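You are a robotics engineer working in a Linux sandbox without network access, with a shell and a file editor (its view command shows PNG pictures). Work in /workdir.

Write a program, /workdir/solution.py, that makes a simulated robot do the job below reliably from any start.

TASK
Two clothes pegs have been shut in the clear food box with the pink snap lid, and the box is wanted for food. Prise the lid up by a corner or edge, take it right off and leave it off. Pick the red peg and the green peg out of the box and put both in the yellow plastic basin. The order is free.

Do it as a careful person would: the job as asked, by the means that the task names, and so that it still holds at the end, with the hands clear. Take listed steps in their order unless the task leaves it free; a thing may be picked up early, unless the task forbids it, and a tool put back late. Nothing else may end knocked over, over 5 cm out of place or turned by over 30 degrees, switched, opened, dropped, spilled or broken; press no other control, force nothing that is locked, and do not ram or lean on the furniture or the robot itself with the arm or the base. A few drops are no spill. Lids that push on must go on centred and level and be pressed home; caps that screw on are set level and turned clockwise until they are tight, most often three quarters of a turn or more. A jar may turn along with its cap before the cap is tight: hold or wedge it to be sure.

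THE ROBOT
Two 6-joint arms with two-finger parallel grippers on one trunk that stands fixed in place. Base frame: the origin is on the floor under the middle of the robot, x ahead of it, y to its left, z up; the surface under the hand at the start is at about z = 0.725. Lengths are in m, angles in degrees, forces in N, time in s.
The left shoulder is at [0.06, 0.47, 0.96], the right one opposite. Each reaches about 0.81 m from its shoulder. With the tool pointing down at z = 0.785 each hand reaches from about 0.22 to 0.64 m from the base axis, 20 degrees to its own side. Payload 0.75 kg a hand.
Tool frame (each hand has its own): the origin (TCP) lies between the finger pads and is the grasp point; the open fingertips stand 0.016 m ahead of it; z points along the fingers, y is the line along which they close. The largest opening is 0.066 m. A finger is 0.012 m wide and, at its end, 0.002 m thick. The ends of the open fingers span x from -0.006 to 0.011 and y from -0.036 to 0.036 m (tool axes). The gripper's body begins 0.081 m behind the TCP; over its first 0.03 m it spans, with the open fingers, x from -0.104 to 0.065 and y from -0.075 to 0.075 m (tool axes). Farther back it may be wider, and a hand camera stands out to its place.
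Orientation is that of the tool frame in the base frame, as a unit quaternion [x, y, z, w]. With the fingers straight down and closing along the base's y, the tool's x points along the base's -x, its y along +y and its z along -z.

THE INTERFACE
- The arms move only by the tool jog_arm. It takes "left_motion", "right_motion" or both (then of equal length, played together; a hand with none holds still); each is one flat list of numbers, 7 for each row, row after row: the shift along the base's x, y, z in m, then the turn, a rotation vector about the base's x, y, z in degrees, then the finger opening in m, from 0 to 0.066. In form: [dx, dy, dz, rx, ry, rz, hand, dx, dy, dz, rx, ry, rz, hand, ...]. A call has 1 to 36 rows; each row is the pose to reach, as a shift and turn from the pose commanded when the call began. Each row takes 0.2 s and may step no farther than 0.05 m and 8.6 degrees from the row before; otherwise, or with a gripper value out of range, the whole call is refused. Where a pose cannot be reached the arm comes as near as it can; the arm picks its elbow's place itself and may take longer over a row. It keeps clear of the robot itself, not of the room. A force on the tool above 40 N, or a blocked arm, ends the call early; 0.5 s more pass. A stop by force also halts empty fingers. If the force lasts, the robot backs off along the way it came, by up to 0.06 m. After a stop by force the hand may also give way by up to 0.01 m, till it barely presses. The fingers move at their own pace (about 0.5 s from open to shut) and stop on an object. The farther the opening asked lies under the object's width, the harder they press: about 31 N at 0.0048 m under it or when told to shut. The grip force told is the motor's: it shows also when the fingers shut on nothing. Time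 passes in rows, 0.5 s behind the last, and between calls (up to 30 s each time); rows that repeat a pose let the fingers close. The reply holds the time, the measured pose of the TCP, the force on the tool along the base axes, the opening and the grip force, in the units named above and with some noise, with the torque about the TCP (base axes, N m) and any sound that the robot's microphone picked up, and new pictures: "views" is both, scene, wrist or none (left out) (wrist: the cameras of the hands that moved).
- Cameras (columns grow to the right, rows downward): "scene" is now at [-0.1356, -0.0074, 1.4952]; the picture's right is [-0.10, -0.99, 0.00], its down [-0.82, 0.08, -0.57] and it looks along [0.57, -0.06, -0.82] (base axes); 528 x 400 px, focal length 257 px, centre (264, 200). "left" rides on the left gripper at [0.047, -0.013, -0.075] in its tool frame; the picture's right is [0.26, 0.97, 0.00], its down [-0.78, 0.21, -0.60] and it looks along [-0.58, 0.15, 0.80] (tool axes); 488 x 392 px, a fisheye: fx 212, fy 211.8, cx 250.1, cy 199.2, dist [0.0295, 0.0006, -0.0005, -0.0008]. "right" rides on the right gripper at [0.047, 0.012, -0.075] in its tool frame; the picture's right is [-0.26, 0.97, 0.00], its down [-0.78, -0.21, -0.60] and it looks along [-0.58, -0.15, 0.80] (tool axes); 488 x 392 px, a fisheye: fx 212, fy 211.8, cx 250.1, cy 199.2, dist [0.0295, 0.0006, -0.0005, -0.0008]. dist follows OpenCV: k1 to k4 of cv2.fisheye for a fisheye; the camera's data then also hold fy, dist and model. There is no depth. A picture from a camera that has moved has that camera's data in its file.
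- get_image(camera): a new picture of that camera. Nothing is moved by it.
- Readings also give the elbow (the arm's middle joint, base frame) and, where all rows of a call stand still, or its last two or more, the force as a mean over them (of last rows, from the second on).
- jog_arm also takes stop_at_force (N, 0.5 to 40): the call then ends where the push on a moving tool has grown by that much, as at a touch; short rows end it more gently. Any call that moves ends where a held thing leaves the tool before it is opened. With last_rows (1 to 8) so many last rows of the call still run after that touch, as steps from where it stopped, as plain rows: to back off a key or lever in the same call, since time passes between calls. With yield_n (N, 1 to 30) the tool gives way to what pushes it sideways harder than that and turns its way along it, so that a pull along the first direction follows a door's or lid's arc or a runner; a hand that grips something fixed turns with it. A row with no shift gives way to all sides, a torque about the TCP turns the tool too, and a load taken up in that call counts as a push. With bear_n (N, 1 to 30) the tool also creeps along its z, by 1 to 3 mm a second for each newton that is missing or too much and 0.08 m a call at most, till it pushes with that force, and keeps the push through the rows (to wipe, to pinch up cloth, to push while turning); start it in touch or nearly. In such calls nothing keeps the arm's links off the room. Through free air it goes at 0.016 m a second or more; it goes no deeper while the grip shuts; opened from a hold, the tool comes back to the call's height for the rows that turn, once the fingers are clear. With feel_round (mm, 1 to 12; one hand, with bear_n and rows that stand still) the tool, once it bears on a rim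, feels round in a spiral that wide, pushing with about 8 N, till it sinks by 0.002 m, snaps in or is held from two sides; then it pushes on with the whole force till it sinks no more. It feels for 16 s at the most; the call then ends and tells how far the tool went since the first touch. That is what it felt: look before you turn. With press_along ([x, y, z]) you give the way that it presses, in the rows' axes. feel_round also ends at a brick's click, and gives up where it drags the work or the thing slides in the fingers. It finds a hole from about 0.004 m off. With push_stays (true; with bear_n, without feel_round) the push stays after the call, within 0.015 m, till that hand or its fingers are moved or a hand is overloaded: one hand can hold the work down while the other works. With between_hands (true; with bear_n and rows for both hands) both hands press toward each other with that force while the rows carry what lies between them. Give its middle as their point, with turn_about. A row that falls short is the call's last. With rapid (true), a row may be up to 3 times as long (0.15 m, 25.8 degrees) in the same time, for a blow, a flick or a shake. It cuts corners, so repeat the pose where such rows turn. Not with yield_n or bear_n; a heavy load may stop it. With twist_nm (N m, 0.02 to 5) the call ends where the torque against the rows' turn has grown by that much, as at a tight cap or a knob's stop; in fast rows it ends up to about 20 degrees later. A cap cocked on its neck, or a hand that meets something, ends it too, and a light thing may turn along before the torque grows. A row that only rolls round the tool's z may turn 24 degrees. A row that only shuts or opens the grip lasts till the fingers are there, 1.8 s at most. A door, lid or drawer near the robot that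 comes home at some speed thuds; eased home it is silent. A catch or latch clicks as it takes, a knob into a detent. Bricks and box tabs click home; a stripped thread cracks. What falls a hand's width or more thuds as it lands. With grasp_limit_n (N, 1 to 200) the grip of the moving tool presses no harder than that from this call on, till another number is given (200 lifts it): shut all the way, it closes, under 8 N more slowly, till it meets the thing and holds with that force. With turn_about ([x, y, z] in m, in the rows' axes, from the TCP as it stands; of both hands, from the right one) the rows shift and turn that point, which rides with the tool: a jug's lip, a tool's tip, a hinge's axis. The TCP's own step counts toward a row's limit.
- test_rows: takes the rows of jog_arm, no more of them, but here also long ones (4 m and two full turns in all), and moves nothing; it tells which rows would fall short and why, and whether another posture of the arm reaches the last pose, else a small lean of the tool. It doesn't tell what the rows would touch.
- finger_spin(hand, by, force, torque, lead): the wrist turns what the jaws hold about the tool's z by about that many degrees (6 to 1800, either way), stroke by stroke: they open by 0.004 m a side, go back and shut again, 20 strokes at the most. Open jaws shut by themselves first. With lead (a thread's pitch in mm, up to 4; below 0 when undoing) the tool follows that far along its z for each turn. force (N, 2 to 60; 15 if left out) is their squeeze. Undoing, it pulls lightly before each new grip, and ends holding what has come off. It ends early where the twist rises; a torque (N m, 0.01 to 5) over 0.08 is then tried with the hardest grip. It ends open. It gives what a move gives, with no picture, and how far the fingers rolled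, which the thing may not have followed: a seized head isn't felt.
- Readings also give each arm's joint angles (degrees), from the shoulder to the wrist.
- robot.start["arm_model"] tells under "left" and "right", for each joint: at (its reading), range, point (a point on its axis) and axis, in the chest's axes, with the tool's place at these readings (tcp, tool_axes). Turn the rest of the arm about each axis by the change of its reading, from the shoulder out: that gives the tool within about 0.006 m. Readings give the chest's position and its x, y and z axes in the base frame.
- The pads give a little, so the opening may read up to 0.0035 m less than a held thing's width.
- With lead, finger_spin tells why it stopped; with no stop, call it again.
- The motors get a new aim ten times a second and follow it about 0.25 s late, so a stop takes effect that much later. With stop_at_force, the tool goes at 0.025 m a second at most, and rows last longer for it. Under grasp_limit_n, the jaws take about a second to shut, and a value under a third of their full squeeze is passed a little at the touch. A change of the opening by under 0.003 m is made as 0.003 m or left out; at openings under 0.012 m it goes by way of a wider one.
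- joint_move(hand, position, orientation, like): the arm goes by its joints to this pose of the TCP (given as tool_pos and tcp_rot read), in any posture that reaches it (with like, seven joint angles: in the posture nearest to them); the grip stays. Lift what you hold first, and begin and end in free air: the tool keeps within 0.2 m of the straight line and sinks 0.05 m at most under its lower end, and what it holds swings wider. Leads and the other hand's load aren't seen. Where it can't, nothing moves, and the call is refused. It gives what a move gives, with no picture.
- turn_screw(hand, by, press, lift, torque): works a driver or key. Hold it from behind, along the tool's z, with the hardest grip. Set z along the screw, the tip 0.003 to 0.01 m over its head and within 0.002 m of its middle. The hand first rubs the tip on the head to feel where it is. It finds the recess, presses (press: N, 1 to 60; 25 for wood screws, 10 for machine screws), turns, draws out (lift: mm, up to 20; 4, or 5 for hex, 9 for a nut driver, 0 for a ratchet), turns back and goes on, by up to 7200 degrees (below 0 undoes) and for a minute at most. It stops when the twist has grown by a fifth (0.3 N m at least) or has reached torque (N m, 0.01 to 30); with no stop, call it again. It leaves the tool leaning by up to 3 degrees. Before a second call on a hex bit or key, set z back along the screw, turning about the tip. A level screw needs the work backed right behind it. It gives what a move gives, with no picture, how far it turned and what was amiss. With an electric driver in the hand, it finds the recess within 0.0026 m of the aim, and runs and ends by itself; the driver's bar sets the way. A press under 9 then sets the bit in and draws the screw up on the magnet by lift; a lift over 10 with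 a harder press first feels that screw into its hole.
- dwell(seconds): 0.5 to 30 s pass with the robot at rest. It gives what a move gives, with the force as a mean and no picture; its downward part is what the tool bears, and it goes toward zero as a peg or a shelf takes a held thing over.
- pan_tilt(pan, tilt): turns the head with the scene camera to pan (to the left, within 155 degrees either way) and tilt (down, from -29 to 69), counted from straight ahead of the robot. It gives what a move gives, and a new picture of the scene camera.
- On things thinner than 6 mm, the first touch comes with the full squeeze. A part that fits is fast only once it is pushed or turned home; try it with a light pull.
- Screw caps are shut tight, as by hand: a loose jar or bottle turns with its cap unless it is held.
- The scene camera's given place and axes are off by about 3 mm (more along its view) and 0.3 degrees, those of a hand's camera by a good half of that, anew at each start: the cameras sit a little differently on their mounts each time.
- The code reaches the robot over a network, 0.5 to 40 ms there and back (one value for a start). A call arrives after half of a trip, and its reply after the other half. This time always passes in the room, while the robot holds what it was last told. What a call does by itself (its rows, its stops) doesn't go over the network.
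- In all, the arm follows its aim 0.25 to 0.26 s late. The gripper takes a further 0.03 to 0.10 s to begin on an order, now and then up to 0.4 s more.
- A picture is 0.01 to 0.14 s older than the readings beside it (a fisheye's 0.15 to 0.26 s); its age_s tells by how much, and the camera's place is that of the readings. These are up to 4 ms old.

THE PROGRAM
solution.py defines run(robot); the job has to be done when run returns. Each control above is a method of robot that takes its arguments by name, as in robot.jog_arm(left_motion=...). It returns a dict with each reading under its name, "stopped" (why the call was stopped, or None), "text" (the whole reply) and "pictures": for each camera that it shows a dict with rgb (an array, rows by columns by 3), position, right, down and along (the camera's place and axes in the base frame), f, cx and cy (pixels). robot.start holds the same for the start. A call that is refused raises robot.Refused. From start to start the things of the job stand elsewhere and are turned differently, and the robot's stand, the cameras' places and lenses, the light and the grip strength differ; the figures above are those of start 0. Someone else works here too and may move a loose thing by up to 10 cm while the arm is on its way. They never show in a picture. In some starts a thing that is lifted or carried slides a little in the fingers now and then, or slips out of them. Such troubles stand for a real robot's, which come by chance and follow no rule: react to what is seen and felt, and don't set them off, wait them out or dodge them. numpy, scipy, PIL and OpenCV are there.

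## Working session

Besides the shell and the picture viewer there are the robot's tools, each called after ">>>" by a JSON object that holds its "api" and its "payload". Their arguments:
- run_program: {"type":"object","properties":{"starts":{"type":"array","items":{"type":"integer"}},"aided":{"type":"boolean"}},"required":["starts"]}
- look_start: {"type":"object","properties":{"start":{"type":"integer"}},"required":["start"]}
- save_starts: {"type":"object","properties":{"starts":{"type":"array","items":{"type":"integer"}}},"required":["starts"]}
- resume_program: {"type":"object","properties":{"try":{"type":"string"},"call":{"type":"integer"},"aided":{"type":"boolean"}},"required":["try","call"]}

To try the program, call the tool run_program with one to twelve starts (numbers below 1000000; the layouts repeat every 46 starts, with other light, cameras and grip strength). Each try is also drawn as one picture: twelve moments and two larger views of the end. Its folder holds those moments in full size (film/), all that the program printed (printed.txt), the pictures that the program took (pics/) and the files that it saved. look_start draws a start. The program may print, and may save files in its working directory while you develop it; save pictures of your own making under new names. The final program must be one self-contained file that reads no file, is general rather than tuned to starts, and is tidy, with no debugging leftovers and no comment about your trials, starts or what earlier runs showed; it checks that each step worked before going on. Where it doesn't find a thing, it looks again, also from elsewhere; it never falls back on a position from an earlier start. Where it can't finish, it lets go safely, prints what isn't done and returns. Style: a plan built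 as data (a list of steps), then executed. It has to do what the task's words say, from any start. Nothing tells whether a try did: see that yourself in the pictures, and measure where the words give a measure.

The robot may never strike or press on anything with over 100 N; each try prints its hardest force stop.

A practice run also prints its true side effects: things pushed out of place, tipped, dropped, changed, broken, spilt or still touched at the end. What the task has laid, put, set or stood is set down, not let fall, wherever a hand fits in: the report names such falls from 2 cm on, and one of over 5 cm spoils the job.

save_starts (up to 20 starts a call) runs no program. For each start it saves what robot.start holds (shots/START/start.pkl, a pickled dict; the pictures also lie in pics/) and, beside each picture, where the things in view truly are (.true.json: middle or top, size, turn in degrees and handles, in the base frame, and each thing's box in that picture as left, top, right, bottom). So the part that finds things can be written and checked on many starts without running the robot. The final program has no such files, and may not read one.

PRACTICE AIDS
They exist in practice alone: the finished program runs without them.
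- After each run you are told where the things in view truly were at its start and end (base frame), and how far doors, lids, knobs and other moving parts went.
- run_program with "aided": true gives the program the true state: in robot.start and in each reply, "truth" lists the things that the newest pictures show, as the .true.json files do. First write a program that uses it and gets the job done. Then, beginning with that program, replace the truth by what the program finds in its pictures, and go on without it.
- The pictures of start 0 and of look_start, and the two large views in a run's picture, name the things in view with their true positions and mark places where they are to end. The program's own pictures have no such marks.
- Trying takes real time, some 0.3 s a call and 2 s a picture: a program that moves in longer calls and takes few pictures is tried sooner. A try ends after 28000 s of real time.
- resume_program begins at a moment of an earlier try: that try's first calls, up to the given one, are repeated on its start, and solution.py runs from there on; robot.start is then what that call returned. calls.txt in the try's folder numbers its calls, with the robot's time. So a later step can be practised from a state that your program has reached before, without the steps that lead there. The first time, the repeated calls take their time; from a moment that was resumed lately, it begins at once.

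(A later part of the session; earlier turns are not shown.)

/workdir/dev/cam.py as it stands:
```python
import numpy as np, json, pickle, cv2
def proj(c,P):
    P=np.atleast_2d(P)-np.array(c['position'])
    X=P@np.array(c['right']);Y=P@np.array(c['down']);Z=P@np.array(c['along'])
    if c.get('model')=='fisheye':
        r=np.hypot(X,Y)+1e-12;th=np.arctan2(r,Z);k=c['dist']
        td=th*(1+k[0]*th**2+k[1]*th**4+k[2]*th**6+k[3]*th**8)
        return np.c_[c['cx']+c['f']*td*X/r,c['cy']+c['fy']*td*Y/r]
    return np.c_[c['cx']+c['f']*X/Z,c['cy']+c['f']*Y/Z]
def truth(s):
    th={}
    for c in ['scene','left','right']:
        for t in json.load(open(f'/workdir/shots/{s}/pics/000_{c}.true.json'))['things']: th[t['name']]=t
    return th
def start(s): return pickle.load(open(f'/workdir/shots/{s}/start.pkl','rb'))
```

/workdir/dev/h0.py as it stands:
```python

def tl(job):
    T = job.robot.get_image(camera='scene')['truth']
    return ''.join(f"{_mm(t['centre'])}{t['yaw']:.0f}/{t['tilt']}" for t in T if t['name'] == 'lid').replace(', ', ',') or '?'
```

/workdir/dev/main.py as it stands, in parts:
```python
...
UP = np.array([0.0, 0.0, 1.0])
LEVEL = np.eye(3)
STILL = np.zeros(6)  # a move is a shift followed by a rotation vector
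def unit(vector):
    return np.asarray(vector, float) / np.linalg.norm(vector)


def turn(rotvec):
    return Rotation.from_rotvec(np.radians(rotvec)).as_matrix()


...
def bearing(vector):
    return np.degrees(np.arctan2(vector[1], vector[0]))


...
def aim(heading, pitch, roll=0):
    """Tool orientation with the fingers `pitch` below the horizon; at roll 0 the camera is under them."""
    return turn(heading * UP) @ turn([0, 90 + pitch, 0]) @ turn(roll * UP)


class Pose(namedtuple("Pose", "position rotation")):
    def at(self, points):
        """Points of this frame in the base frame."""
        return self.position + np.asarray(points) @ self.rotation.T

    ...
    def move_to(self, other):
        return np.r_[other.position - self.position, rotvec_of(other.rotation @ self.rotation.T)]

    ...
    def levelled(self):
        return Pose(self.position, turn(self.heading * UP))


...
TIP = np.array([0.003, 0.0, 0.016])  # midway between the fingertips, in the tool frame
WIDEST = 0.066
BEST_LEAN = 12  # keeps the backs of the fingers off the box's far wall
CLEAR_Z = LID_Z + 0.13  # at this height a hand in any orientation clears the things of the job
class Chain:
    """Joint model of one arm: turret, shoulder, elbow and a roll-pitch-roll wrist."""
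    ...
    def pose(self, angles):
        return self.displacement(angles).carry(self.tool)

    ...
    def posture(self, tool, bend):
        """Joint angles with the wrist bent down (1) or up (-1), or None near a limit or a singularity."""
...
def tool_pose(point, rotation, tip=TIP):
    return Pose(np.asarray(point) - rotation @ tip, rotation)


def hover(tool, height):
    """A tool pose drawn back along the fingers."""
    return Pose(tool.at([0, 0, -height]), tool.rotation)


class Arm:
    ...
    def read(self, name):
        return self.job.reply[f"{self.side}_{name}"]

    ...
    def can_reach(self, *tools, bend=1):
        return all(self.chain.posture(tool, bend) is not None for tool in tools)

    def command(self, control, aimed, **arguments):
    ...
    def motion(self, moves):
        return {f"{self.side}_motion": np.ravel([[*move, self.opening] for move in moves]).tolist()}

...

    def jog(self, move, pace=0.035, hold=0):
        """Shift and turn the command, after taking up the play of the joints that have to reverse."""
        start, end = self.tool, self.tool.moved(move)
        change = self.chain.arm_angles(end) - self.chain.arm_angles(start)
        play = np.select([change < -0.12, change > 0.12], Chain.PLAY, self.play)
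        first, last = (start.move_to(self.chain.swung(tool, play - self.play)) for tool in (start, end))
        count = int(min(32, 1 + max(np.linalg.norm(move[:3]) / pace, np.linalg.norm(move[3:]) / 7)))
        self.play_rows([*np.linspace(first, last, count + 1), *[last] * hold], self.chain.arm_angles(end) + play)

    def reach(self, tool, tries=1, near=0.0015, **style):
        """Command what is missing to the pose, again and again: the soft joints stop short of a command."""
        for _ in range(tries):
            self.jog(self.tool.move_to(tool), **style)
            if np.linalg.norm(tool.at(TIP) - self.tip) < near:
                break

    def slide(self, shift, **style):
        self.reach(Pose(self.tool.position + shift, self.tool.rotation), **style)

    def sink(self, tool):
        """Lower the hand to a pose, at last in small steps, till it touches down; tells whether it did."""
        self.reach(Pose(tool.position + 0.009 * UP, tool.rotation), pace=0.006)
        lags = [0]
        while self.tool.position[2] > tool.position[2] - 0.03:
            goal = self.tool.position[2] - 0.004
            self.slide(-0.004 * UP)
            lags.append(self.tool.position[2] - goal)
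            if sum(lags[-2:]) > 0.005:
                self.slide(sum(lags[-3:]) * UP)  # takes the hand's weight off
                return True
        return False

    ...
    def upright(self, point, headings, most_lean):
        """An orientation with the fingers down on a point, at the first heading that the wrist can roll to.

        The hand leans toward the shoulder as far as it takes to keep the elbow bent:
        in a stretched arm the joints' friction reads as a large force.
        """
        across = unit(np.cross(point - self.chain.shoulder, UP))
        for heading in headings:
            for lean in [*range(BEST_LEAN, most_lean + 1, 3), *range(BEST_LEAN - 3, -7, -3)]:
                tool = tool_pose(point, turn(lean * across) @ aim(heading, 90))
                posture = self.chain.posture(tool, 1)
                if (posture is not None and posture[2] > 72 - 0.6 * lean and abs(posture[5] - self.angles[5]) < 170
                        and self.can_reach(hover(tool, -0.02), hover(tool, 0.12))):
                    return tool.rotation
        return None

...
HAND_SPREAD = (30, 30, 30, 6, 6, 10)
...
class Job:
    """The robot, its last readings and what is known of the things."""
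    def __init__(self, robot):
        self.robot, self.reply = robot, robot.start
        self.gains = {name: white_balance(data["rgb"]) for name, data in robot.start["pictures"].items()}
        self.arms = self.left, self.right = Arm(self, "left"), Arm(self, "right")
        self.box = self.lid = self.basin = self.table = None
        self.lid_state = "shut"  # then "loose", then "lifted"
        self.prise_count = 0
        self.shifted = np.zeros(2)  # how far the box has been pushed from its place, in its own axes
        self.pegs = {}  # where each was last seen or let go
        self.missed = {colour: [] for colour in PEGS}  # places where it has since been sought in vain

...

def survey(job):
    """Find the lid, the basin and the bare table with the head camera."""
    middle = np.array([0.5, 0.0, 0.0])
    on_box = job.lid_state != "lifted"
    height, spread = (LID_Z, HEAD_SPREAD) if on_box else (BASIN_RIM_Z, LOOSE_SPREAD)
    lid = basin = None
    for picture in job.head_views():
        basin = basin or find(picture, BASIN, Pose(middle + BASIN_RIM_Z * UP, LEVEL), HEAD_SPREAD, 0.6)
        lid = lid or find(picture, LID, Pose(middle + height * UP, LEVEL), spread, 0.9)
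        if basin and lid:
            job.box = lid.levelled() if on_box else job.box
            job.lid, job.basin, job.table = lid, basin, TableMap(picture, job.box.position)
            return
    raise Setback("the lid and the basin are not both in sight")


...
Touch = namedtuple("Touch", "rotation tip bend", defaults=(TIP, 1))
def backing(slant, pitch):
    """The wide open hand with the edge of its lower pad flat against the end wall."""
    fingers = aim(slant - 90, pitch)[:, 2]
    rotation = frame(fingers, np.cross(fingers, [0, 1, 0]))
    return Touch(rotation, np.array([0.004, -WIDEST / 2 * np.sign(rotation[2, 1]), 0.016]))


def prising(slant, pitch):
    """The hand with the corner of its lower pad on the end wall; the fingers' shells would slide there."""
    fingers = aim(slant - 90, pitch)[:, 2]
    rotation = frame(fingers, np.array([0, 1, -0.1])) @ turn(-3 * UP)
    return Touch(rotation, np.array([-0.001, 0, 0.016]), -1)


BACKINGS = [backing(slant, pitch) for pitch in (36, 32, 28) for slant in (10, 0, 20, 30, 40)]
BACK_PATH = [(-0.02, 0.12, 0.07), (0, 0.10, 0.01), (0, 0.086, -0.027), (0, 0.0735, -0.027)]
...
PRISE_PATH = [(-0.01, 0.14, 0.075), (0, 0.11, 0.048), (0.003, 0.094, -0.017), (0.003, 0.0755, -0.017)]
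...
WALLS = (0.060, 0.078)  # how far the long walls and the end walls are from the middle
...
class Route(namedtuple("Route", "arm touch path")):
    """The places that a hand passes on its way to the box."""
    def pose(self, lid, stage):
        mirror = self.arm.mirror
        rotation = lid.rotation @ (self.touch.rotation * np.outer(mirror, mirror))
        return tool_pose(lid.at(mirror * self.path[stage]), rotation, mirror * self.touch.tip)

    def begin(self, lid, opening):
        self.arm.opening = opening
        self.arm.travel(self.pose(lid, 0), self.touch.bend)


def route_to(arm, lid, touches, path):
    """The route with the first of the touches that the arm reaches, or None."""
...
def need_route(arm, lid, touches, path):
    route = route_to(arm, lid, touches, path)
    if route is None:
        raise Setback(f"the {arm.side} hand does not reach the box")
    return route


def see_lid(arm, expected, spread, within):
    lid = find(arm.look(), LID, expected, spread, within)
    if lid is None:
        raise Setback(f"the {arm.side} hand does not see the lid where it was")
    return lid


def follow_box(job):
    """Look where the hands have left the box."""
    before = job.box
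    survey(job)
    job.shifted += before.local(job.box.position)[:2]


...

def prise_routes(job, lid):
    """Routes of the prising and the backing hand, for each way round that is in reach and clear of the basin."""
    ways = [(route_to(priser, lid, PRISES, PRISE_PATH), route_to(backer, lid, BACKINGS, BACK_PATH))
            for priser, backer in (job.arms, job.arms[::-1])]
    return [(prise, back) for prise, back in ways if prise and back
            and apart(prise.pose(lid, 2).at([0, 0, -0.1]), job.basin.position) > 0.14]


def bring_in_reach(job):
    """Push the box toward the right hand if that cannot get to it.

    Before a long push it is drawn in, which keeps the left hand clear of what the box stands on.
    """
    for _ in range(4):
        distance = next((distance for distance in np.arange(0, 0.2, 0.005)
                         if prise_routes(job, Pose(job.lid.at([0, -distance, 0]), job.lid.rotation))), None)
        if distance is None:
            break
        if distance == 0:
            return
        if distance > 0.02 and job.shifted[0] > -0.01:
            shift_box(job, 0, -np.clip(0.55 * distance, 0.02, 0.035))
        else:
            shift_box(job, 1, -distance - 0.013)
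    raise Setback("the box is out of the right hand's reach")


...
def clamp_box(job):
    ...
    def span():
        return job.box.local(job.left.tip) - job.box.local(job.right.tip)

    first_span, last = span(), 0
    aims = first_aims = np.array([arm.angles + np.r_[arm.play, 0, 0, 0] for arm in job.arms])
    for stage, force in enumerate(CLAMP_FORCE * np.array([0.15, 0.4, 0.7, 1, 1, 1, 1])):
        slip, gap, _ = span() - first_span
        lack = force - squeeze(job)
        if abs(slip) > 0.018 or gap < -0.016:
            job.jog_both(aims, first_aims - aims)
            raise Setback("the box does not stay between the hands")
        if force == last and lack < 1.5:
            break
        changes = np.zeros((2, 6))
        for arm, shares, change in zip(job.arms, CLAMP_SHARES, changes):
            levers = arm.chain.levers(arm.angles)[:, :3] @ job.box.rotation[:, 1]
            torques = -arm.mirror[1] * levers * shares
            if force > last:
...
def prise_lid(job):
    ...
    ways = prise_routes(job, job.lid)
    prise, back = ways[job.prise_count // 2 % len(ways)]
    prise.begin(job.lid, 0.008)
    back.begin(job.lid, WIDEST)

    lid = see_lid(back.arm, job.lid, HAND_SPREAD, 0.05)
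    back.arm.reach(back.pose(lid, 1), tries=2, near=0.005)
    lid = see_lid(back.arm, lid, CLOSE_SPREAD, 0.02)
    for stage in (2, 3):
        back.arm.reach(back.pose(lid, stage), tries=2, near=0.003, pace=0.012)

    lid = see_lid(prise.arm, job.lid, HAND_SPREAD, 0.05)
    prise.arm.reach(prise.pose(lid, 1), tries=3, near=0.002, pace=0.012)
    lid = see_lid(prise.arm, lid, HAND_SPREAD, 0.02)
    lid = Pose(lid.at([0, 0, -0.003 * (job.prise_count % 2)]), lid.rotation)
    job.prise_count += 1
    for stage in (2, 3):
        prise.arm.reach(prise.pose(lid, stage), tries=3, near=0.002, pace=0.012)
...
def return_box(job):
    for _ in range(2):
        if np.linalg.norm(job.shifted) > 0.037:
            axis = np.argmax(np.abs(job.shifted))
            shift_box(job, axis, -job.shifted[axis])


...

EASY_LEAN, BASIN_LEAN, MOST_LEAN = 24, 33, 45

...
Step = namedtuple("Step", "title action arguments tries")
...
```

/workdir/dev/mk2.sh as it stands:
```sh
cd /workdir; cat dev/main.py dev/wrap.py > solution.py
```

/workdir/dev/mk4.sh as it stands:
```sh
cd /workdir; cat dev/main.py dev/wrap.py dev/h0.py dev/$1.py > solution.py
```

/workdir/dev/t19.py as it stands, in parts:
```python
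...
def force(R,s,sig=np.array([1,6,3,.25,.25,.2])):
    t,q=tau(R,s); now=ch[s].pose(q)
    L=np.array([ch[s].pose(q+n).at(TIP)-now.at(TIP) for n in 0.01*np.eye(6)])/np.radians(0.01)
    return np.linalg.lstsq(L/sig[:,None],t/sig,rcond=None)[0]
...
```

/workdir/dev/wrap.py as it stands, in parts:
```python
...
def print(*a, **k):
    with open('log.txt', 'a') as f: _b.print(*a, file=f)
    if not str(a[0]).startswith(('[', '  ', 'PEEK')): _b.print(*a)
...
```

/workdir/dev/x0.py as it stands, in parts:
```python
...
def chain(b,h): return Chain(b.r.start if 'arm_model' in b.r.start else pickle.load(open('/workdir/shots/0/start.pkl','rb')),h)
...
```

```bash
cd /workdir && sed -n 28,56p runs/070_start264/log.txt | cut -c1-170; cat > dev/h17.py <<'E'
import re
def why(job, arm, poses):
    start = arm.tool
    t = job.robot.test_rows(**arm.motion([start.move_to(p) for p in poses]))['text']
    m = re.search(r"\(row (\d+): (.*?);", t)
    return '.' if not m else ('B' if 'body' in m.group(2) else '?') + m.group(1)
def test(job):
    l, r = job.arms
    for slant, pitch in ((40, 36), (40, 32), (40, 28), (30, 32), (30, 28), (20, 28)):
        route = Route(r, backing(slant, pitch), BACK_PATH)
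        out = []
        first = True
        for x in (0.39, 0.38, 0.37, 0.36, 0.35, 0.34, 0.33):
            ys = [y for y in np.arange(0.15, 0.35, 0.005) if route_to(r, Pose(np.array([x, y, 0.816]), LEVEL), [route.touch], BACK_PATH)]
            if not ys: out.append(f'{x}:-'); continue
            lid = Pose(np.array([x, ys[-1] - 0.005, 0.816]), LEVEL)
            if first: route.begin(lid, WIDEST); first = False
            p = route.pose(lid, 3)
            out.append(f"{x}/{ys[-1]:.3f}:" + why(job, r, [route.pose(lid, 1), route.pose(lid, 2), p, Pose(p.position + [-0.015, 0.012, 0.02], p.rotation), Pose(p.position + [0, 0.01, -0.012], p.rotation)]))
        print(slant, pitch, *out)
PLAN = [Step("find", survey, (), 1), Step("test", test, (), 1)]
E
sh dev/mk4.sh h17
```

```text
   FIND #4 lid ([358, 328, 823], [-2.1, 0.2, -0.6], 'moved', [5, -5, 6]) 0.1
[31.9] shift_box<bring_in_reach l [14, -12, -82] -> [358, 426, 788] F [-11, -2, 6] 0.0361 q   
[36.4] shift_box<bring_in_reach l [-2, -94, 11] -> [359, 333, 791] F [11, 2, -8] 0.0361 q   
[37.3] slide<shift_box l [-5, 16, -11] -> [360, 347, 789] F [3, -2, 4] 0.0361 q   
[38.5] shift_box<bring_in_reach l [7, 31, 52] -> [357, 378, 829] F [-4, -2, -10] 0.0361 q   
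[40.0] travel<park l [0, 0, 107] -> [360, 380, 934] F [-1, -1, -10] 0.0361 q   
[41.8] swing<travel l JM -> [315, 568, 963] F [0, -2, -10] 0.0361 q [-21, -12, 119, 0, 75, -21]  
[42.7] travel<park l [1, 2, 14] -> [316, 570, 976] F [0, -1, -8] 0.0361 q   
  PIC #5 scene box [353, 258, 789] 89 0 | basin [360, 72, 751] -71 0 | lid [353, 258, 816] 89 0 | peg [601, 525, 730] 90 0
   FIND #5 basin ([354, 76, 779], [-5.2, -4.4, 116.5], 'moved', [-146, 76, 3]) 0.1
   FIND #5 lid ([351, 260, 818], [1.2, -1.9, -1.0], 'moved', [-149, 260, 2]) 0.0
[47.7] swing<travel l JM -> [346, 401, 940] F [4, 0, 5] 0.0361 q [-32, -1, 153, -95, -76, -33]  
[49.0] travel<begin l [-2, -1, -47] -> [342, 400, 893] F [4, 1, 6] 0.008 q   
[51.6] swing<travel r JM -> [313, 159, 927] F [-4, -16, 3] 0.066 q [75, 39, 72, -53, 28, -80]  
[52.6] travel<begin r [-1, 2, -35] -> [312, 164, 898] F [1, 4, 4] 0.066 q   
[53.6] look<see_lid r [0, 0, 0] -> [311, 164, 897] F [0, 4, 4] 0.066 q   
  PIC #6 right box [353, 258, 789] 89 0 | basin [360, 72, 751] -71 0 | lid [353, 258, 816] 89 0 | peg [601, 525, 730] 90 0
   FIND #6 lid ([367, 245, 813], [1.6, 3.2, -5.4], 'moved', [16, -14, -4]) 0.1
[55.0] prise_lid<<module> r [38, 10, -56] -> [346, 170, 837] F [-6, -17, 6] 0.066 q   
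[55.9] look<see_lid r [0, 0, 0] -> [346, 171, 837] F [-5, -16, 6] 0.066 q   
  PIC #7 right box [353, 258, 789] 89 0 | basin [360, 72, 751] -71 0 | lid [353, 258, 816] 89 0 | peg [601, 525, 730] 90 0
   FIND #7 lid ([370, 246, 815], [1.6, 3.2, -5.5], 'moved', [3, 1, 1]) 0.0
[57.5] prise_lid<<module> r [0, 19, -35] -> [354, 188, 805] F [-4, -18, 8] 0.066 q   
[58.5] prise_lid<<module> r [-4, 0, -3] -> [353, 188, 805] F [-2, -20, 8] 0.066 q   
[59.4] prise_lid<<module> r [-2, 14, 0] -> [353, 191, 805] F [-3, -21, 8] 0.066 q    (row 2: the arm would meet the robot's body; short by 0.004 m and 0.0 degrees)
[60.3] prise_lid<<module> r [-2, 9, -3] -> [353, 192, 805] F [1, -5, 7] 0.066 q    (row 2: the arm would meet the robot's body; short by 0.011 m and 0.0 degrees)
[61.3] look<see_lid l [0, 0, 0] -> [341, 400, 892] F [1, 0, 2] 0.008 q   
  PIC #8 left box [353, 258, 789] 89 0 | peg [344, 252, 769] 89 0 | basin [360, 72, 751] -71 0 | peg [369, 271, 770] 89 0 | lid [353, 258, 816] 89 0 | peg [601, 525, 730]
   FIND #8 lid ([371, 271, 808], [1.7, -0.8, 0.7], 'moved', [20, 11, -10]) 0.1
```

>>> {"api": "run_program", "payload": {"starts": [264], "aided": true}}

```text
start 264: the program ran to its end; ended at 34 s after 49 calls; force stops 0; side effects: none; picture: runs/079_start264/film.png
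truly, at the start (base frame, m): food box middle [0.4, 0.331, 0.789], turned 90.0 degrees; plastic basin middle [0.36, 0.072, 0.751], turned -71.0 degrees; lid middle [0.4, 0.331, 0.816], turned 90.0 degrees; round chopping board middle [0.42, 0.331, 0.742], turned 90.0 degrees; clothes peg middle [0.601, 0.525, 0.73], turned 90.0 degrees; clothes peg jaw middle [0.601, 0.536, 0.73], turned to -0.0 degrees (shut 0.0, open 26.0)
truly, at the end (base frame, m): food box middle [0.4, 0.331, 0.789], turned 90.0 degrees; clothes peg middle [0.391, 0.325, 0.769], turned 90.0 degrees; plastic basin middle [0.36, 0.072, 0.751], turned -71.0 degrees; lid middle [0.4, 0.331, 0.816], turned 90.0 degrees; round chopping board middle [0.42, 0.331, 0.742], turned 90.0 degrees; clothes peg jaw middle [0.601, 0.536, 0.73], turned to -0.0 degrees (shut 0.0, open 26.0); clothes peg middle [0.601, 0.525, 0.73], turned 90.0 degrees
truly, parts that move: clothes peg jaw turns from 0 (shut) to 26 (open) degrees: -0 at the start, -0 to -0 on the way, -0 at the end
40 36 0.39/0.255:. 0.38/0.260:. 0.37/0.260:. 0.36/0.265:B4 0.35/0.270:B2 0.34/0.270:B2 0.33/0.275:B2
40 32 0.39/0.260:. 0.38/0.265:. 0.37/0.265:B4 0.36/0.270:B4 0.35/0.270:B1 0.34/0.275:B1 0.33/0.275:B1
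40 28 0.39/0.260:. 0.38/0.265:. 0.37/0.270:B4 0.36/0.270:B4 0.35/0.275:B1 0.34/0.275:B1 0.33/0.280:B1
30 32 0.39:- 0.38:- 0.37:- 0.36:- 0.35:- 0.34:- 0.33:-
30 28 0.39:- 0.38:- 0.37:- 0.36:- 0.35/0.175:B4 0.34/0.185:B2 0.33/0.200:B1
20 28 0.39/0.170:. 0.38/0.165:. 0.37/0.165:. 0.36/0.165:. 0.35/0.165:. 0.34/0.165:B4 0.33:-
Done: the lid is off and both pegs are in the basin.
```

```bash
cd /workdir && cat > dev/t37.py <<'E'
import sys,numpy as np
sys.path.insert(0,'dev')
from main import *
from cam import truth,start
class R: Refused=RuntimeError
r=R(); r.start=start(34); job=Job(r); L,Rr=job.arms
np.set_printoptions(precision=3,suppress=True)
P=np.array([[-0.104,0,-0.1],[0.065,0,-0.1],[0,0.075,-0.1],[0,-0.075,-0.1]])
def show(tag,p): print(tag,*[q[[0,2]] for q in p.at(P)])
for (s,pi,x) in ((40,36,0.37),(40,36,0.35),(40,28,0.38),(40,28,0.355),(30,28,0.34),(20,28,0.34),(20,28,0.32)):
    show(f'back {s} {pi} {x}',Route(Rr,backing(s,pi),BACK_PATH).pose(Pose(np.array([x,0.22,0.816]),LEVEL),3))
for s,x in ((25,0.30),(32,0.30),(32,0.32),(40,0.32),(40,0.34)):
    show(f'prise {s} {x}',Route(L,prising(s,14),PRISE_PATH).pose(Pose(np.array([x,0.26,0.816]),LEVEL),3))
for roll,pi,x,z in ((180,55,0.26,0.807),(180,48,0.35,0.817),(180,90,0.29,0.707),(0,48,0.26,0.807),(0,48,0.29,0.792),(0,55,0.26,0.792)):
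    show(f'push {roll} {pi} {x}',tool_pose([x,0.33,z],aim(0,pi,roll)))
idx=lambda L,t:[k for k,u in enumerate(L) if u is t][0]
for s in range(46):
    r=R(); r.start=start(s); T=truth(s); job=Job(r)
    c=T['lid']['centre']
    if c[0]<0.42 or c[1]>0.2:
        tl=Pose(np.array(c),LEVEL)
        print(s,c[:2],T['plastic basin']['centre'][:2],[f"{(36,32,28)[k//5]}/{(10,0,20,30,40)[k%5]}" for k,t in enumerate(BACKINGS) if route_to(job.right,tl,[t],BACK_PATH)])
print('reach map (max y) by x')
for pi in (36,28,22,16):
  for sl in (-20,-10,0,10,20,40,50):
    print(pi,sl,[ (lambda ys: round(ys[-1],3) if ys else None)([y for y in np.arange(0.1,0.36,0.005) if route_to(job.right,Pose(np.array([x,y,0.816]),LEVEL),[backing(sl,pi)],BACK_PATH)]) for x in (0.35,0.365,0.38,0.40)])
E
python dev/t37.py | sed 's/np.float64//g'
```

```text
back 40 36 0.37 [0.215 0.801] [0.342 0.913] [0.324 0.835] [0.262 0.905]
back 40 36 0.35 [0.195 0.801] [0.322 0.913] [0.304 0.835] [0.242 0.905]
back 40 28 0.38 [0.228 0.774] [0.336 0.905] [0.334 0.822] [0.255 0.887]
back 40 28 0.355 [0.203 0.774] [0.311 0.905] [0.309 0.822] [0.23  0.887]
back 30 28 0.34 [0.193 0.788] [0.316 0.904] [0.308 0.817] [0.229 0.901]
back 20 28 0.34 [0.199 0.808] [0.341 0.899] [0.32  0.812] [0.253 0.917]
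back 20 28 0.32 [0.179 0.808] [0.321 0.899] [0.3   0.812] [0.233 0.917]
prise 25 0.3 [0.19  0.891] [0.297 0.786] [0.305 0.882] [0.207 0.771]
prise 32 0.3 [0.177 0.881] [0.286 0.792] [0.286 0.888] [0.202 0.765]
prise 32 0.32 [0.197 0.881] [0.306 0.792] [0.306 0.888] [0.222 0.765]
prise 40 0.32 [0.187 0.872] [0.291 0.798] [0.288 0.892] [0.215 0.762]
prise 40 0.34 [0.207 0.872] [0.311 0.798] [0.308 0.892] [0.235 0.762]
push 180 55 0.26 [0.106 0.841] [0.244 0.938] [0.191 0.9  ] [0.191 0.9  ]
push 180 48 0.35 [0.193 0.832] [0.318 0.945] [0.27  0.901] [0.27  0.901]
push 180 90 0.29 [0.183 0.823] [0.352 0.823] [0.287 0.823] [0.287 0.823]
push 0 48 0.26 [0.262 0.965] [0.136 0.852] [0.185 0.895] [0.185 0.895]
push 0 48 0.29 [0.292 0.95 ] [0.166 0.837] [0.215 0.88 ] [0.215 0.88 ]
push 0 55 0.26 [0.281 0.948] [0.143 0.851] [0.196 0.889] [0.196 0.889]
1 [0.408, 0.1] [0.443, -0.183] ['36/10', '36/20', '32/10', '32/20', '28/10', '28/0', '28/20', '28/40']
2 [0.4, 0.109] [0.384, -0.127] ['36/10', '32/10', '32/20', '28/10', '28/0', '28/20', '28/40']
4 [0.4, 0.079] [0.579, -0.194] ['36/10', '36/20', '32/10', '32/0', '32/20', '32/40', '28/10', '28/0', '28/20', '28/40']
7 [0.394, 0.15] [0.389, -0.132] ['32/10', '28/10', '28/0', '28/20', '28/40']
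8 [0.4, 0.294] [0.409, 0.039] []
11 [0.4, 0.236] [0.463, -0.121] ['36/40', '32/40', '28/10', '28/40']
12 [0.4, 0.246] [0.352, -0.042] ['36/40', '32/40', '28/10', '28/40']
13 [0.416, 0.05] [0.529, -0.24] ['36/10', '36/20', '32/10', '32/0', '32/20', '32/30', '28/10', '28/0', '28/20', '28/30']
16 [0.4, 0.149] [0.517, -0.109] ['32/10', '28/10', '28/0', '28/20', '28/40']
19 [0.4, 0.229] [0.49, -0.127] ['36/40', '28/10', '28/40']
24 [0.405, 0.15] [0.448, -0.129] ['32/10', '28/10', '28/0', '28/20', '28/40']
25 [0.4, 0.017] [0.547, -0.244] ['36/10', '36/0', '36/20', '32/10', '32/0', '32/20', '32/30', '28/10', '28/0', '28/20', '28/30']
27 [0.4, 0.184] [0.404, -0.126] ['32/10', '28/10', '28/40']
28 [0.45, 0.236] [0.455, -0.056] []
30 [0.4, 0.073] [0.375, -0.177] ['36/10', '36/20', '32/10', '32/0', '32/20', '32/40', '28/10', '28/0', '28/20', '28/40']
31 [0.45, 0.224] [0.441, -0.134] ['36/40', '28/10']
32 [0.4, 0.223] [0.402, -0.079] ['36/40', '28/10', '28/40']
34 [0.4, 0.331] [0.36, 0.072] []
36 [0.4, 0.336] [0.483, -0.014] []
38 [0.4, 0.275] [0.531, 0.001] []
44 [0.382, 0.05] [0.523, -0.214] ['36/10', '36/20', '32/10', '32/0', '32/20', '32/40', '28/10', '28/0', '28/20', '28/40']
45 [0.45, 0.231] [0.37, -0.05] []
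reach map (max y) by x
36 -20 [(0.21), (0.195), (0.185), (0.165)]
36 -10 [(0.24), (0.23), (0.22), (0.205)]
36 0 [(0.265), (0.26), None, None]
36 10 [(0.28), (0.275), (0.14), (0.13)]
36 20 [None, None, (0.275), (0.265)]
36 40 [(0.265), (0.265), (0.26), (0.25)]
36 50 [(0.25), (0.245), (0.24), (0.235)]
28 -20 [(0.205), (0.195), (0.18), (0.16)]
28 -10 [None, None, None, None]
28 0 [(0.195), (0.185), (0.17), (0.155)]
28 10 [(0.255), (0.27), (0.26), (0.25)]
28 20 [(0.165), (0.165), (0.165), (0.17)]
28 40 [(0.275), (0.27), (0.265), (0.26)]
28 50 [(0.25), (0.245), (0.245), (0.235)]
22 -20 [(0.2), (0.185), (0.17), (0.15)]
22 -10 [None, None, None, None]
22 0 [(0.265), (0.255), (0.245), (0.23)]
22 10 [(0.29), (0.29), (0.285), (0.275)]
22 20 [(0.16), (0.245), (0.24), (0.24)]
22 40 [(0.27), (0.27), (0.265), (0.255)]
22 50 [(0.245), (0.245), (0.24), (0.235)]
16 -20 [(0.185), (0.17), (0.155), (0.13)]
16 -10 [None, None, None, None]
16 0 [(0.28), (0.27), (0.26), (0.245)]
16 10 [(0.3), (0.29), (0.285), (0.27)]
16 20 [(0.115), (0.165), (0.24), (0.275)]
16 40 [(0.265), (0.26), (0.255), (0.25)]
16 50 [(0.24), (0.235), (0.23), (0.225)]
```

```bash
cd /workdir && python - <<'E'
p='dev/main.py'; s=open(p).read()
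def rep(a,b):
    global s
    assert s.count(a)==1,(s.count(a),a)
    s=s.replace(a,b)
rep('''WIDEST = 0.066
''','''HAND_CORNERS = np.array([(-0.104, 0, -0.1), (0.1, 0, -0.1), (0, 0.075, -0.1), (0, -0.075, -0.1)])
STAND_X, STAND_Z = 0.232, 0.83  # the hand's corners must stay ahead of the robot's stand or above it
WIDEST = 0.066
''')
rep('''        return all(self.chain.posture(tool, bend) is not None for tool in tools)
''','''        x, _, z = np.vstack([tool.at(HAND_CORNERS) for tool in tools]).T
        clear = ((x > STAND_X) | (z > STAND_Z)).all()
        return clear and all(self.chain.posture(tool, bend) is not None for tool in tools)
''')
rep('''    def jog(self, move, pace=0.035, hold=0):
        """Shift and turn the command, after taking up the play of the joints that have to reverse."""
''','''    def jog(self, move, pace=0.035, hold=0, uptake=1):
        """Shift and turn the command, after taking up the play of the joints that have to reverse."""
''')
rep('''        play = np.select([change < -0.12, change > 0.12], Chain.PLAY, self.play)
''','''        play = self.play + uptake * np.select([change < -0.12, change > 0.12], Chain.PLAY - self.play)
''')
rep('''                self.slide(sum(lags[-3:]) * UP)  # takes the hand's weight off
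''','''                self.slide(sum(lags[-3:]) * UP, uptake=0.3)  # eases the pressure without lifting
''')
rep('''        across = unit(np.cross(point - self.chain.shoulder, UP))
        for heading in headings:
            for lean in [*range(BEST_LEAN, most_lean + 1, 3), *range(BEST_LEAN - 3, -7, -3)]:
                tool = tool_pose(point, turn(lean * across) @ aim(heading, 90))
''','''        for heading in headings:
            away = (point - self.chain.shoulder) @ turn(heading * UP) * [1, 0.5, 0]
            for lean in [*range(BEST_LEAN, most_lean + 1, 3), *range(BEST_LEAN - 3, -7, -3)]:
                tool = tool_pose(point, turn(heading * UP) @ turn(lean * unit(np.cross(away, UP))) @ aim(0, 90))
''')
rep('''        in a stretched arm the joints' friction reads as a large force.
''','''        in a stretched arm the joints' friction reads as a large force.  It leans less to its sides,
        so that both fingertips come down.
''')
rep("EASY_LEAN, BASIN_LEAN, MOST_LEAN = 24, 33, 45","EASY_LEAN, BASIN_LEAN, MOST_LEAN = 18, 33, 45")
rep('''        self.shifted = np.zeros(2)  # how far the box has been pushed from its place, in its own axes
''','''        self.handled = False  # whether the hands have been at the box since the last survey
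        self.upset = STILL.copy()  # how far they have moved it in all
''')
rep('''            job.box = lid.levelled() if on_box else job.box
            job.lid,''','''            if on_box:
                job.upset += job.box.move_to(lid.levelled()) if job.handled else STILL
                job.box, job.handled = lid.levelled(), False
            job.lid,''')
a=s.index("def follow_box(job):"); b=s.index("def prise_routes(job, lid):")
s=s[:a]+'''def squared(job, lid):
    """A pose of the lid, turned back toward the way the box stood before the hands turned it."""
    return Pose(lid.position, turn(-np.clip(job.upset[5], -15, 15) * UP) @ lid.rotation)


def shift_box(job, shift):
    """Push the box by about this much in its own axes, with the two left fingertips apart so that it goes square."""
    left, axis = job.left, np.argmax(np.abs(shift[:2]))
    length, way = abs(shift[axis]), np.sign(shift[axis]) * LEVEL[axis]
    course = way + np.clip(shift / length - way, -0.2, 0.2) * [1, 1, 0]
    wall = -WALLS[axis] * course
    path = [wall - 0.036 * way + 0.05 * UP, wall - 0.026 * way - 0.03 * UP, wall + length * course - 0.03 * UP]
    touches = [Touch(aim(bearing(way), pitch, roll)) for pitch in (55, 62, 48, 68) for roll in (180, 0)]
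    push = need_route(left, squared(job, job.lid), touches, path)
    push.begin(squared(job, job.lid), 0.036)
    lid = squared(job, see_lid(left, job.lid, HAND_SPREAD, 0.05))
    job.handled = True
    left.reach(push.pose(lid, 1), tries=3, near=0.003, pace=0.015)
    left.reach(push.pose(lid, 2), tries=2, near=0.003, pace=0.005)
    left.slide(-0.015 * lid.rotation @ way)
    left.reach(hover(left.tool, 0.05))
    survey(job)


'''+s[b:]
rep('''        if distance > 0.02 and job.shifted[0] > -0.01:
            shift_box(job, 0, -np.clip(0.55 * distance, 0.02, 0.035))
        else:
            shift_box(job, 1, -distance - 0.013)
''','''        if distance > 0.02 and job.upset[:3] @ job.box.rotation[:, 0] > -0.01:
            shift_box(job, -np.clip(0.55 * distance, 0.02, 0.033) * LEVEL[0])
        else:
            shift_box(job, -(distance + 0.013) * LEVEL[1])
''')
rep('''    for stage in (2, 3):
        back.arm.reach(''','''    job.handled = True
    for stage in (2, 3):
        back.arm.reach(''')
rep('''    follow_box(job)
    if job.lid_state == "shut":''','''    survey(job)
    if job.lid_state == "shut":''')
rep('''    for _ in range(2):
        if np.linalg.norm(job.shifted) > 0.037:
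            axis = np.argmax(np.abs(job.shifted))
            shift_box(job, axis, -job.shifted[axis])
''','''    for _ in range(2):
        if np.linalg.norm(job.upset[:2]) > 0.037 or abs(job.upset[5]) > 22:
            back = -job.upset[:3] @ squared(job, job.box).rotation
            shift_box(job, back * max(1, 0.015 / np.linalg.norm(back[:2])))
''')
open(p,'w').write(s)
E
python dev/t35.py; grep -n -B16 -A14 "stopped in row" runs/075_start238/log.txt | cut -c1-150 | head -50
```

```text
0:0,l,36/10,e98  1:0,l,36/10,e92  2:0,l,36/10,e91  3:0,l,36/10,e85  4:0,l,36/10,e98  5:0,l,32/20,e59  6:0,l,28/10,e64  7:0,l,32/10,e85  8:30,l,36/40,e44  9:0,l,36/10,e84  10:0,l,36/20,e70  11:0,l,36/40,e53  12:0,l,36/40,e47  13:0,l,36/10,e100  14:0,l,36/20,e73  15:0,l,32/10,e74  16:0,l,32/10,e85  17:0,l,32/20,e54  18:0,l,32/20,e65  19:0,l,36/40,e56  20:0,l,36/20,e76  21:0,l,32/20,e64  22:0,l,36/20,e82  23:0,l,32/20,e55  24:0,l,32/10,e83  25:0,l,36/10,e109  26:0,l,36/10,e86  27:0,l,32/10,e75  28:10,l,28/10,e56  29:0,l,36/20,e78  30:0,l,36/10,e99  31:0,l,36/40,e47  32:0,l,36/40,e59  33:0,l,36/20,e84  34:65,l,32/40,e48  35:0,l,36/20,e79  36:65,l,28/40,e50  37:0,l,36/20,e85  38:5,l,28/40,e50  39:0,l,32/10,e76  40:0,l,36/10,e90  41:0,l,36/20,e80  42:0,l,32/10,e70  43:0,l,36/10,e79  44:0,l,36/10,e107  45:5,l,28/10,e56  64-[66.8] jog_both<clamp_box l [2, 1, 2] -> [380, 332, 794] F [2, 2, 2] 0.0082 q   
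65-[66.8] jog_both<clamp_box r [3, 5, 25] -> [376, 209, 806] F [3, 7, 1] 0.0659 q   
66-[68.4] jog_both<clamp_box l [-2, -4, 0] -> [382, 332, 794] F [3, 5, 2] 0.0078 q   
67-[68.4] jog_both<clamp_box r [-8, 6, 12] -> [376, 209, 805] F [2, -8, 1] 0.0659 q   
68-[70.0] jog_both<clamp_box l [-2, -5, 0] -> [382, 332, 794] F [1, 10, 1] 0.0078 q   
69-[70.0] jog_both<clamp_box r [-9, 6, 9] -> [374, 209, 805] F [-1, -22, 1] 0.0659 q   
70-[71.5] jog_both<clamp_box l [-4, -7, 0] -> [383, 331, 794] F [0, 21, 3] 0.0075 q   
71-[71.5] jog_both<clamp_box r [-10, 6, 7] -> [374, 209, 805] F [6, -3, -4] 0.0661 q   
72-[73.1] jog_both<clamp_box l [-2, -4, 0] -> [383, 331, 794] F [-2, 22, -2] 0.0074 q   
73-[73.1] jog_both<clamp_box r [0, 0, 0] -> [374, 209, 805] F [6, -4, -3] 0.0661 q   
74-[74.6] jog_both<clamp_box l [-2, -3, 0] -> [383, 330, 794] F [2, 28, -1] 0.0072 q   
75-[74.6] jog_both<clamp_box r [0, 0, 0] -> [374, 208, 805] F [5, -5, -3] 0.0661 q   
76-  CLAMP 26 [[2.0, 28.0, -1.0], [5.0, -5.0, -3.0]]
77-[76.2] grip<prise_lid l [0, 0, 0] -> [385, 331, 795] F [1, 26, 4] 0.021 q   
78-[77.7] grip<prise_lid l [0, 0, 0] -> [385, 330, 795] F [2, 24, 2] 0.0298 q   
79-[83.8] grip<prise_lid l [0, 0, 0] -> [385, 330, 797] F [-2, 25, 9] 0.039 q   
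80:[84.6] grip<prise_lid l [0, 0, 0] -> [387, 331, 802] F [-1, 3, 6] 0.0493 q  pop stopped in row 1 (left hand): the force on the tool passed its limi
81:prise the lid up: stopped in row 1 (left hand): the force on the tool passed its limit at 45 N (the readings are from after the stop); the commande
82-[86.1] regroup<<module> l [-21, 44, 19] -> [365, 372, 815] F [5, 0, -13] 0.051 q   
83-[87.6] regroup<<module> r [-25, -27, 55] -> [353, 180, 845] F [6, 24, -9] 0.0659 q   
84-[89.1] travel<park l [0, 0, 128] -> [365, 373, 943] F [6, 2, -7] 0.051 q   
85-[92.8] swing<travel l JM -> [314, 569, 963] F [0, 0, -10] 0.051 q [-21, -12, 119, 0, 75, -21]  
86-[93.8] travel<park l [2, 1, 15] -> [317, 570, 977] F [2, 0, -9] 0.051 q   
87-[95.1] travel<park r [1, 2, 98] -> [352, 186, 937] F [0, -1, -8] 0.0659 q   
88-[97.6] swing<travel r JM -> [319, -570, 967] F [15, -5, 0] 0.0659 q [-21, -12, 118, 0, 75, -21]  
89-[98.5] travel<park r [-3, 0, 10] -> [316, -570, 976] F [14, -5, 1] 0.0659 q   
90-  PIC #10 scene box [387, 262, 789] 89 0 | peg [379, 256, 769] 89 0 | basin [409, 39, 751] -100 0 | peg [403, 276, 769] 89 0 | lid [387, 262, 817] 
91-   FIND #10 basin ([409, 34, 778], [0.2, -6.7, -0.5], 'moved', [-91, 34, 2]) 0.1
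92-   FIND #10 lid ([390, 264, 818], [1.6, -1.9, 0.0], 'moved', [-110, 264, 2]) 0.1
93-[102.0] swing<travel l JM -> [388, 151, 928] F [-16, 21, -4] 0.051 q [54, 46, 49, -24, 114, -39]  
94-[103.1] travel<begin l [-1, 1, -67] -> [387, 151, 866] F [3, -3, 5] 0.0362 q   
95-[104.0] look<see_lid l [0, 0, 0] -> [387, 152, 864] F [4, -4, 5] 0.0362 q   
```

```bash
cd /workdir && python - <<'E'
p='dev/main.py'; s=open(p).read()
def rep(a,b):
    global s
    assert s.count(a)==1,(s.count(a),a)
    s=s.replace(a,b)
rep("        if abs(slip) > 0.018 or gap < -0.016:\n","        if abs(slip) > 0.018 or gap < -0.016 or (stage == 6 and lack > force / 2):\n")
open(p,'w').write(s)
E
sh dev/mk2.sh
```

```text
(no output)
```

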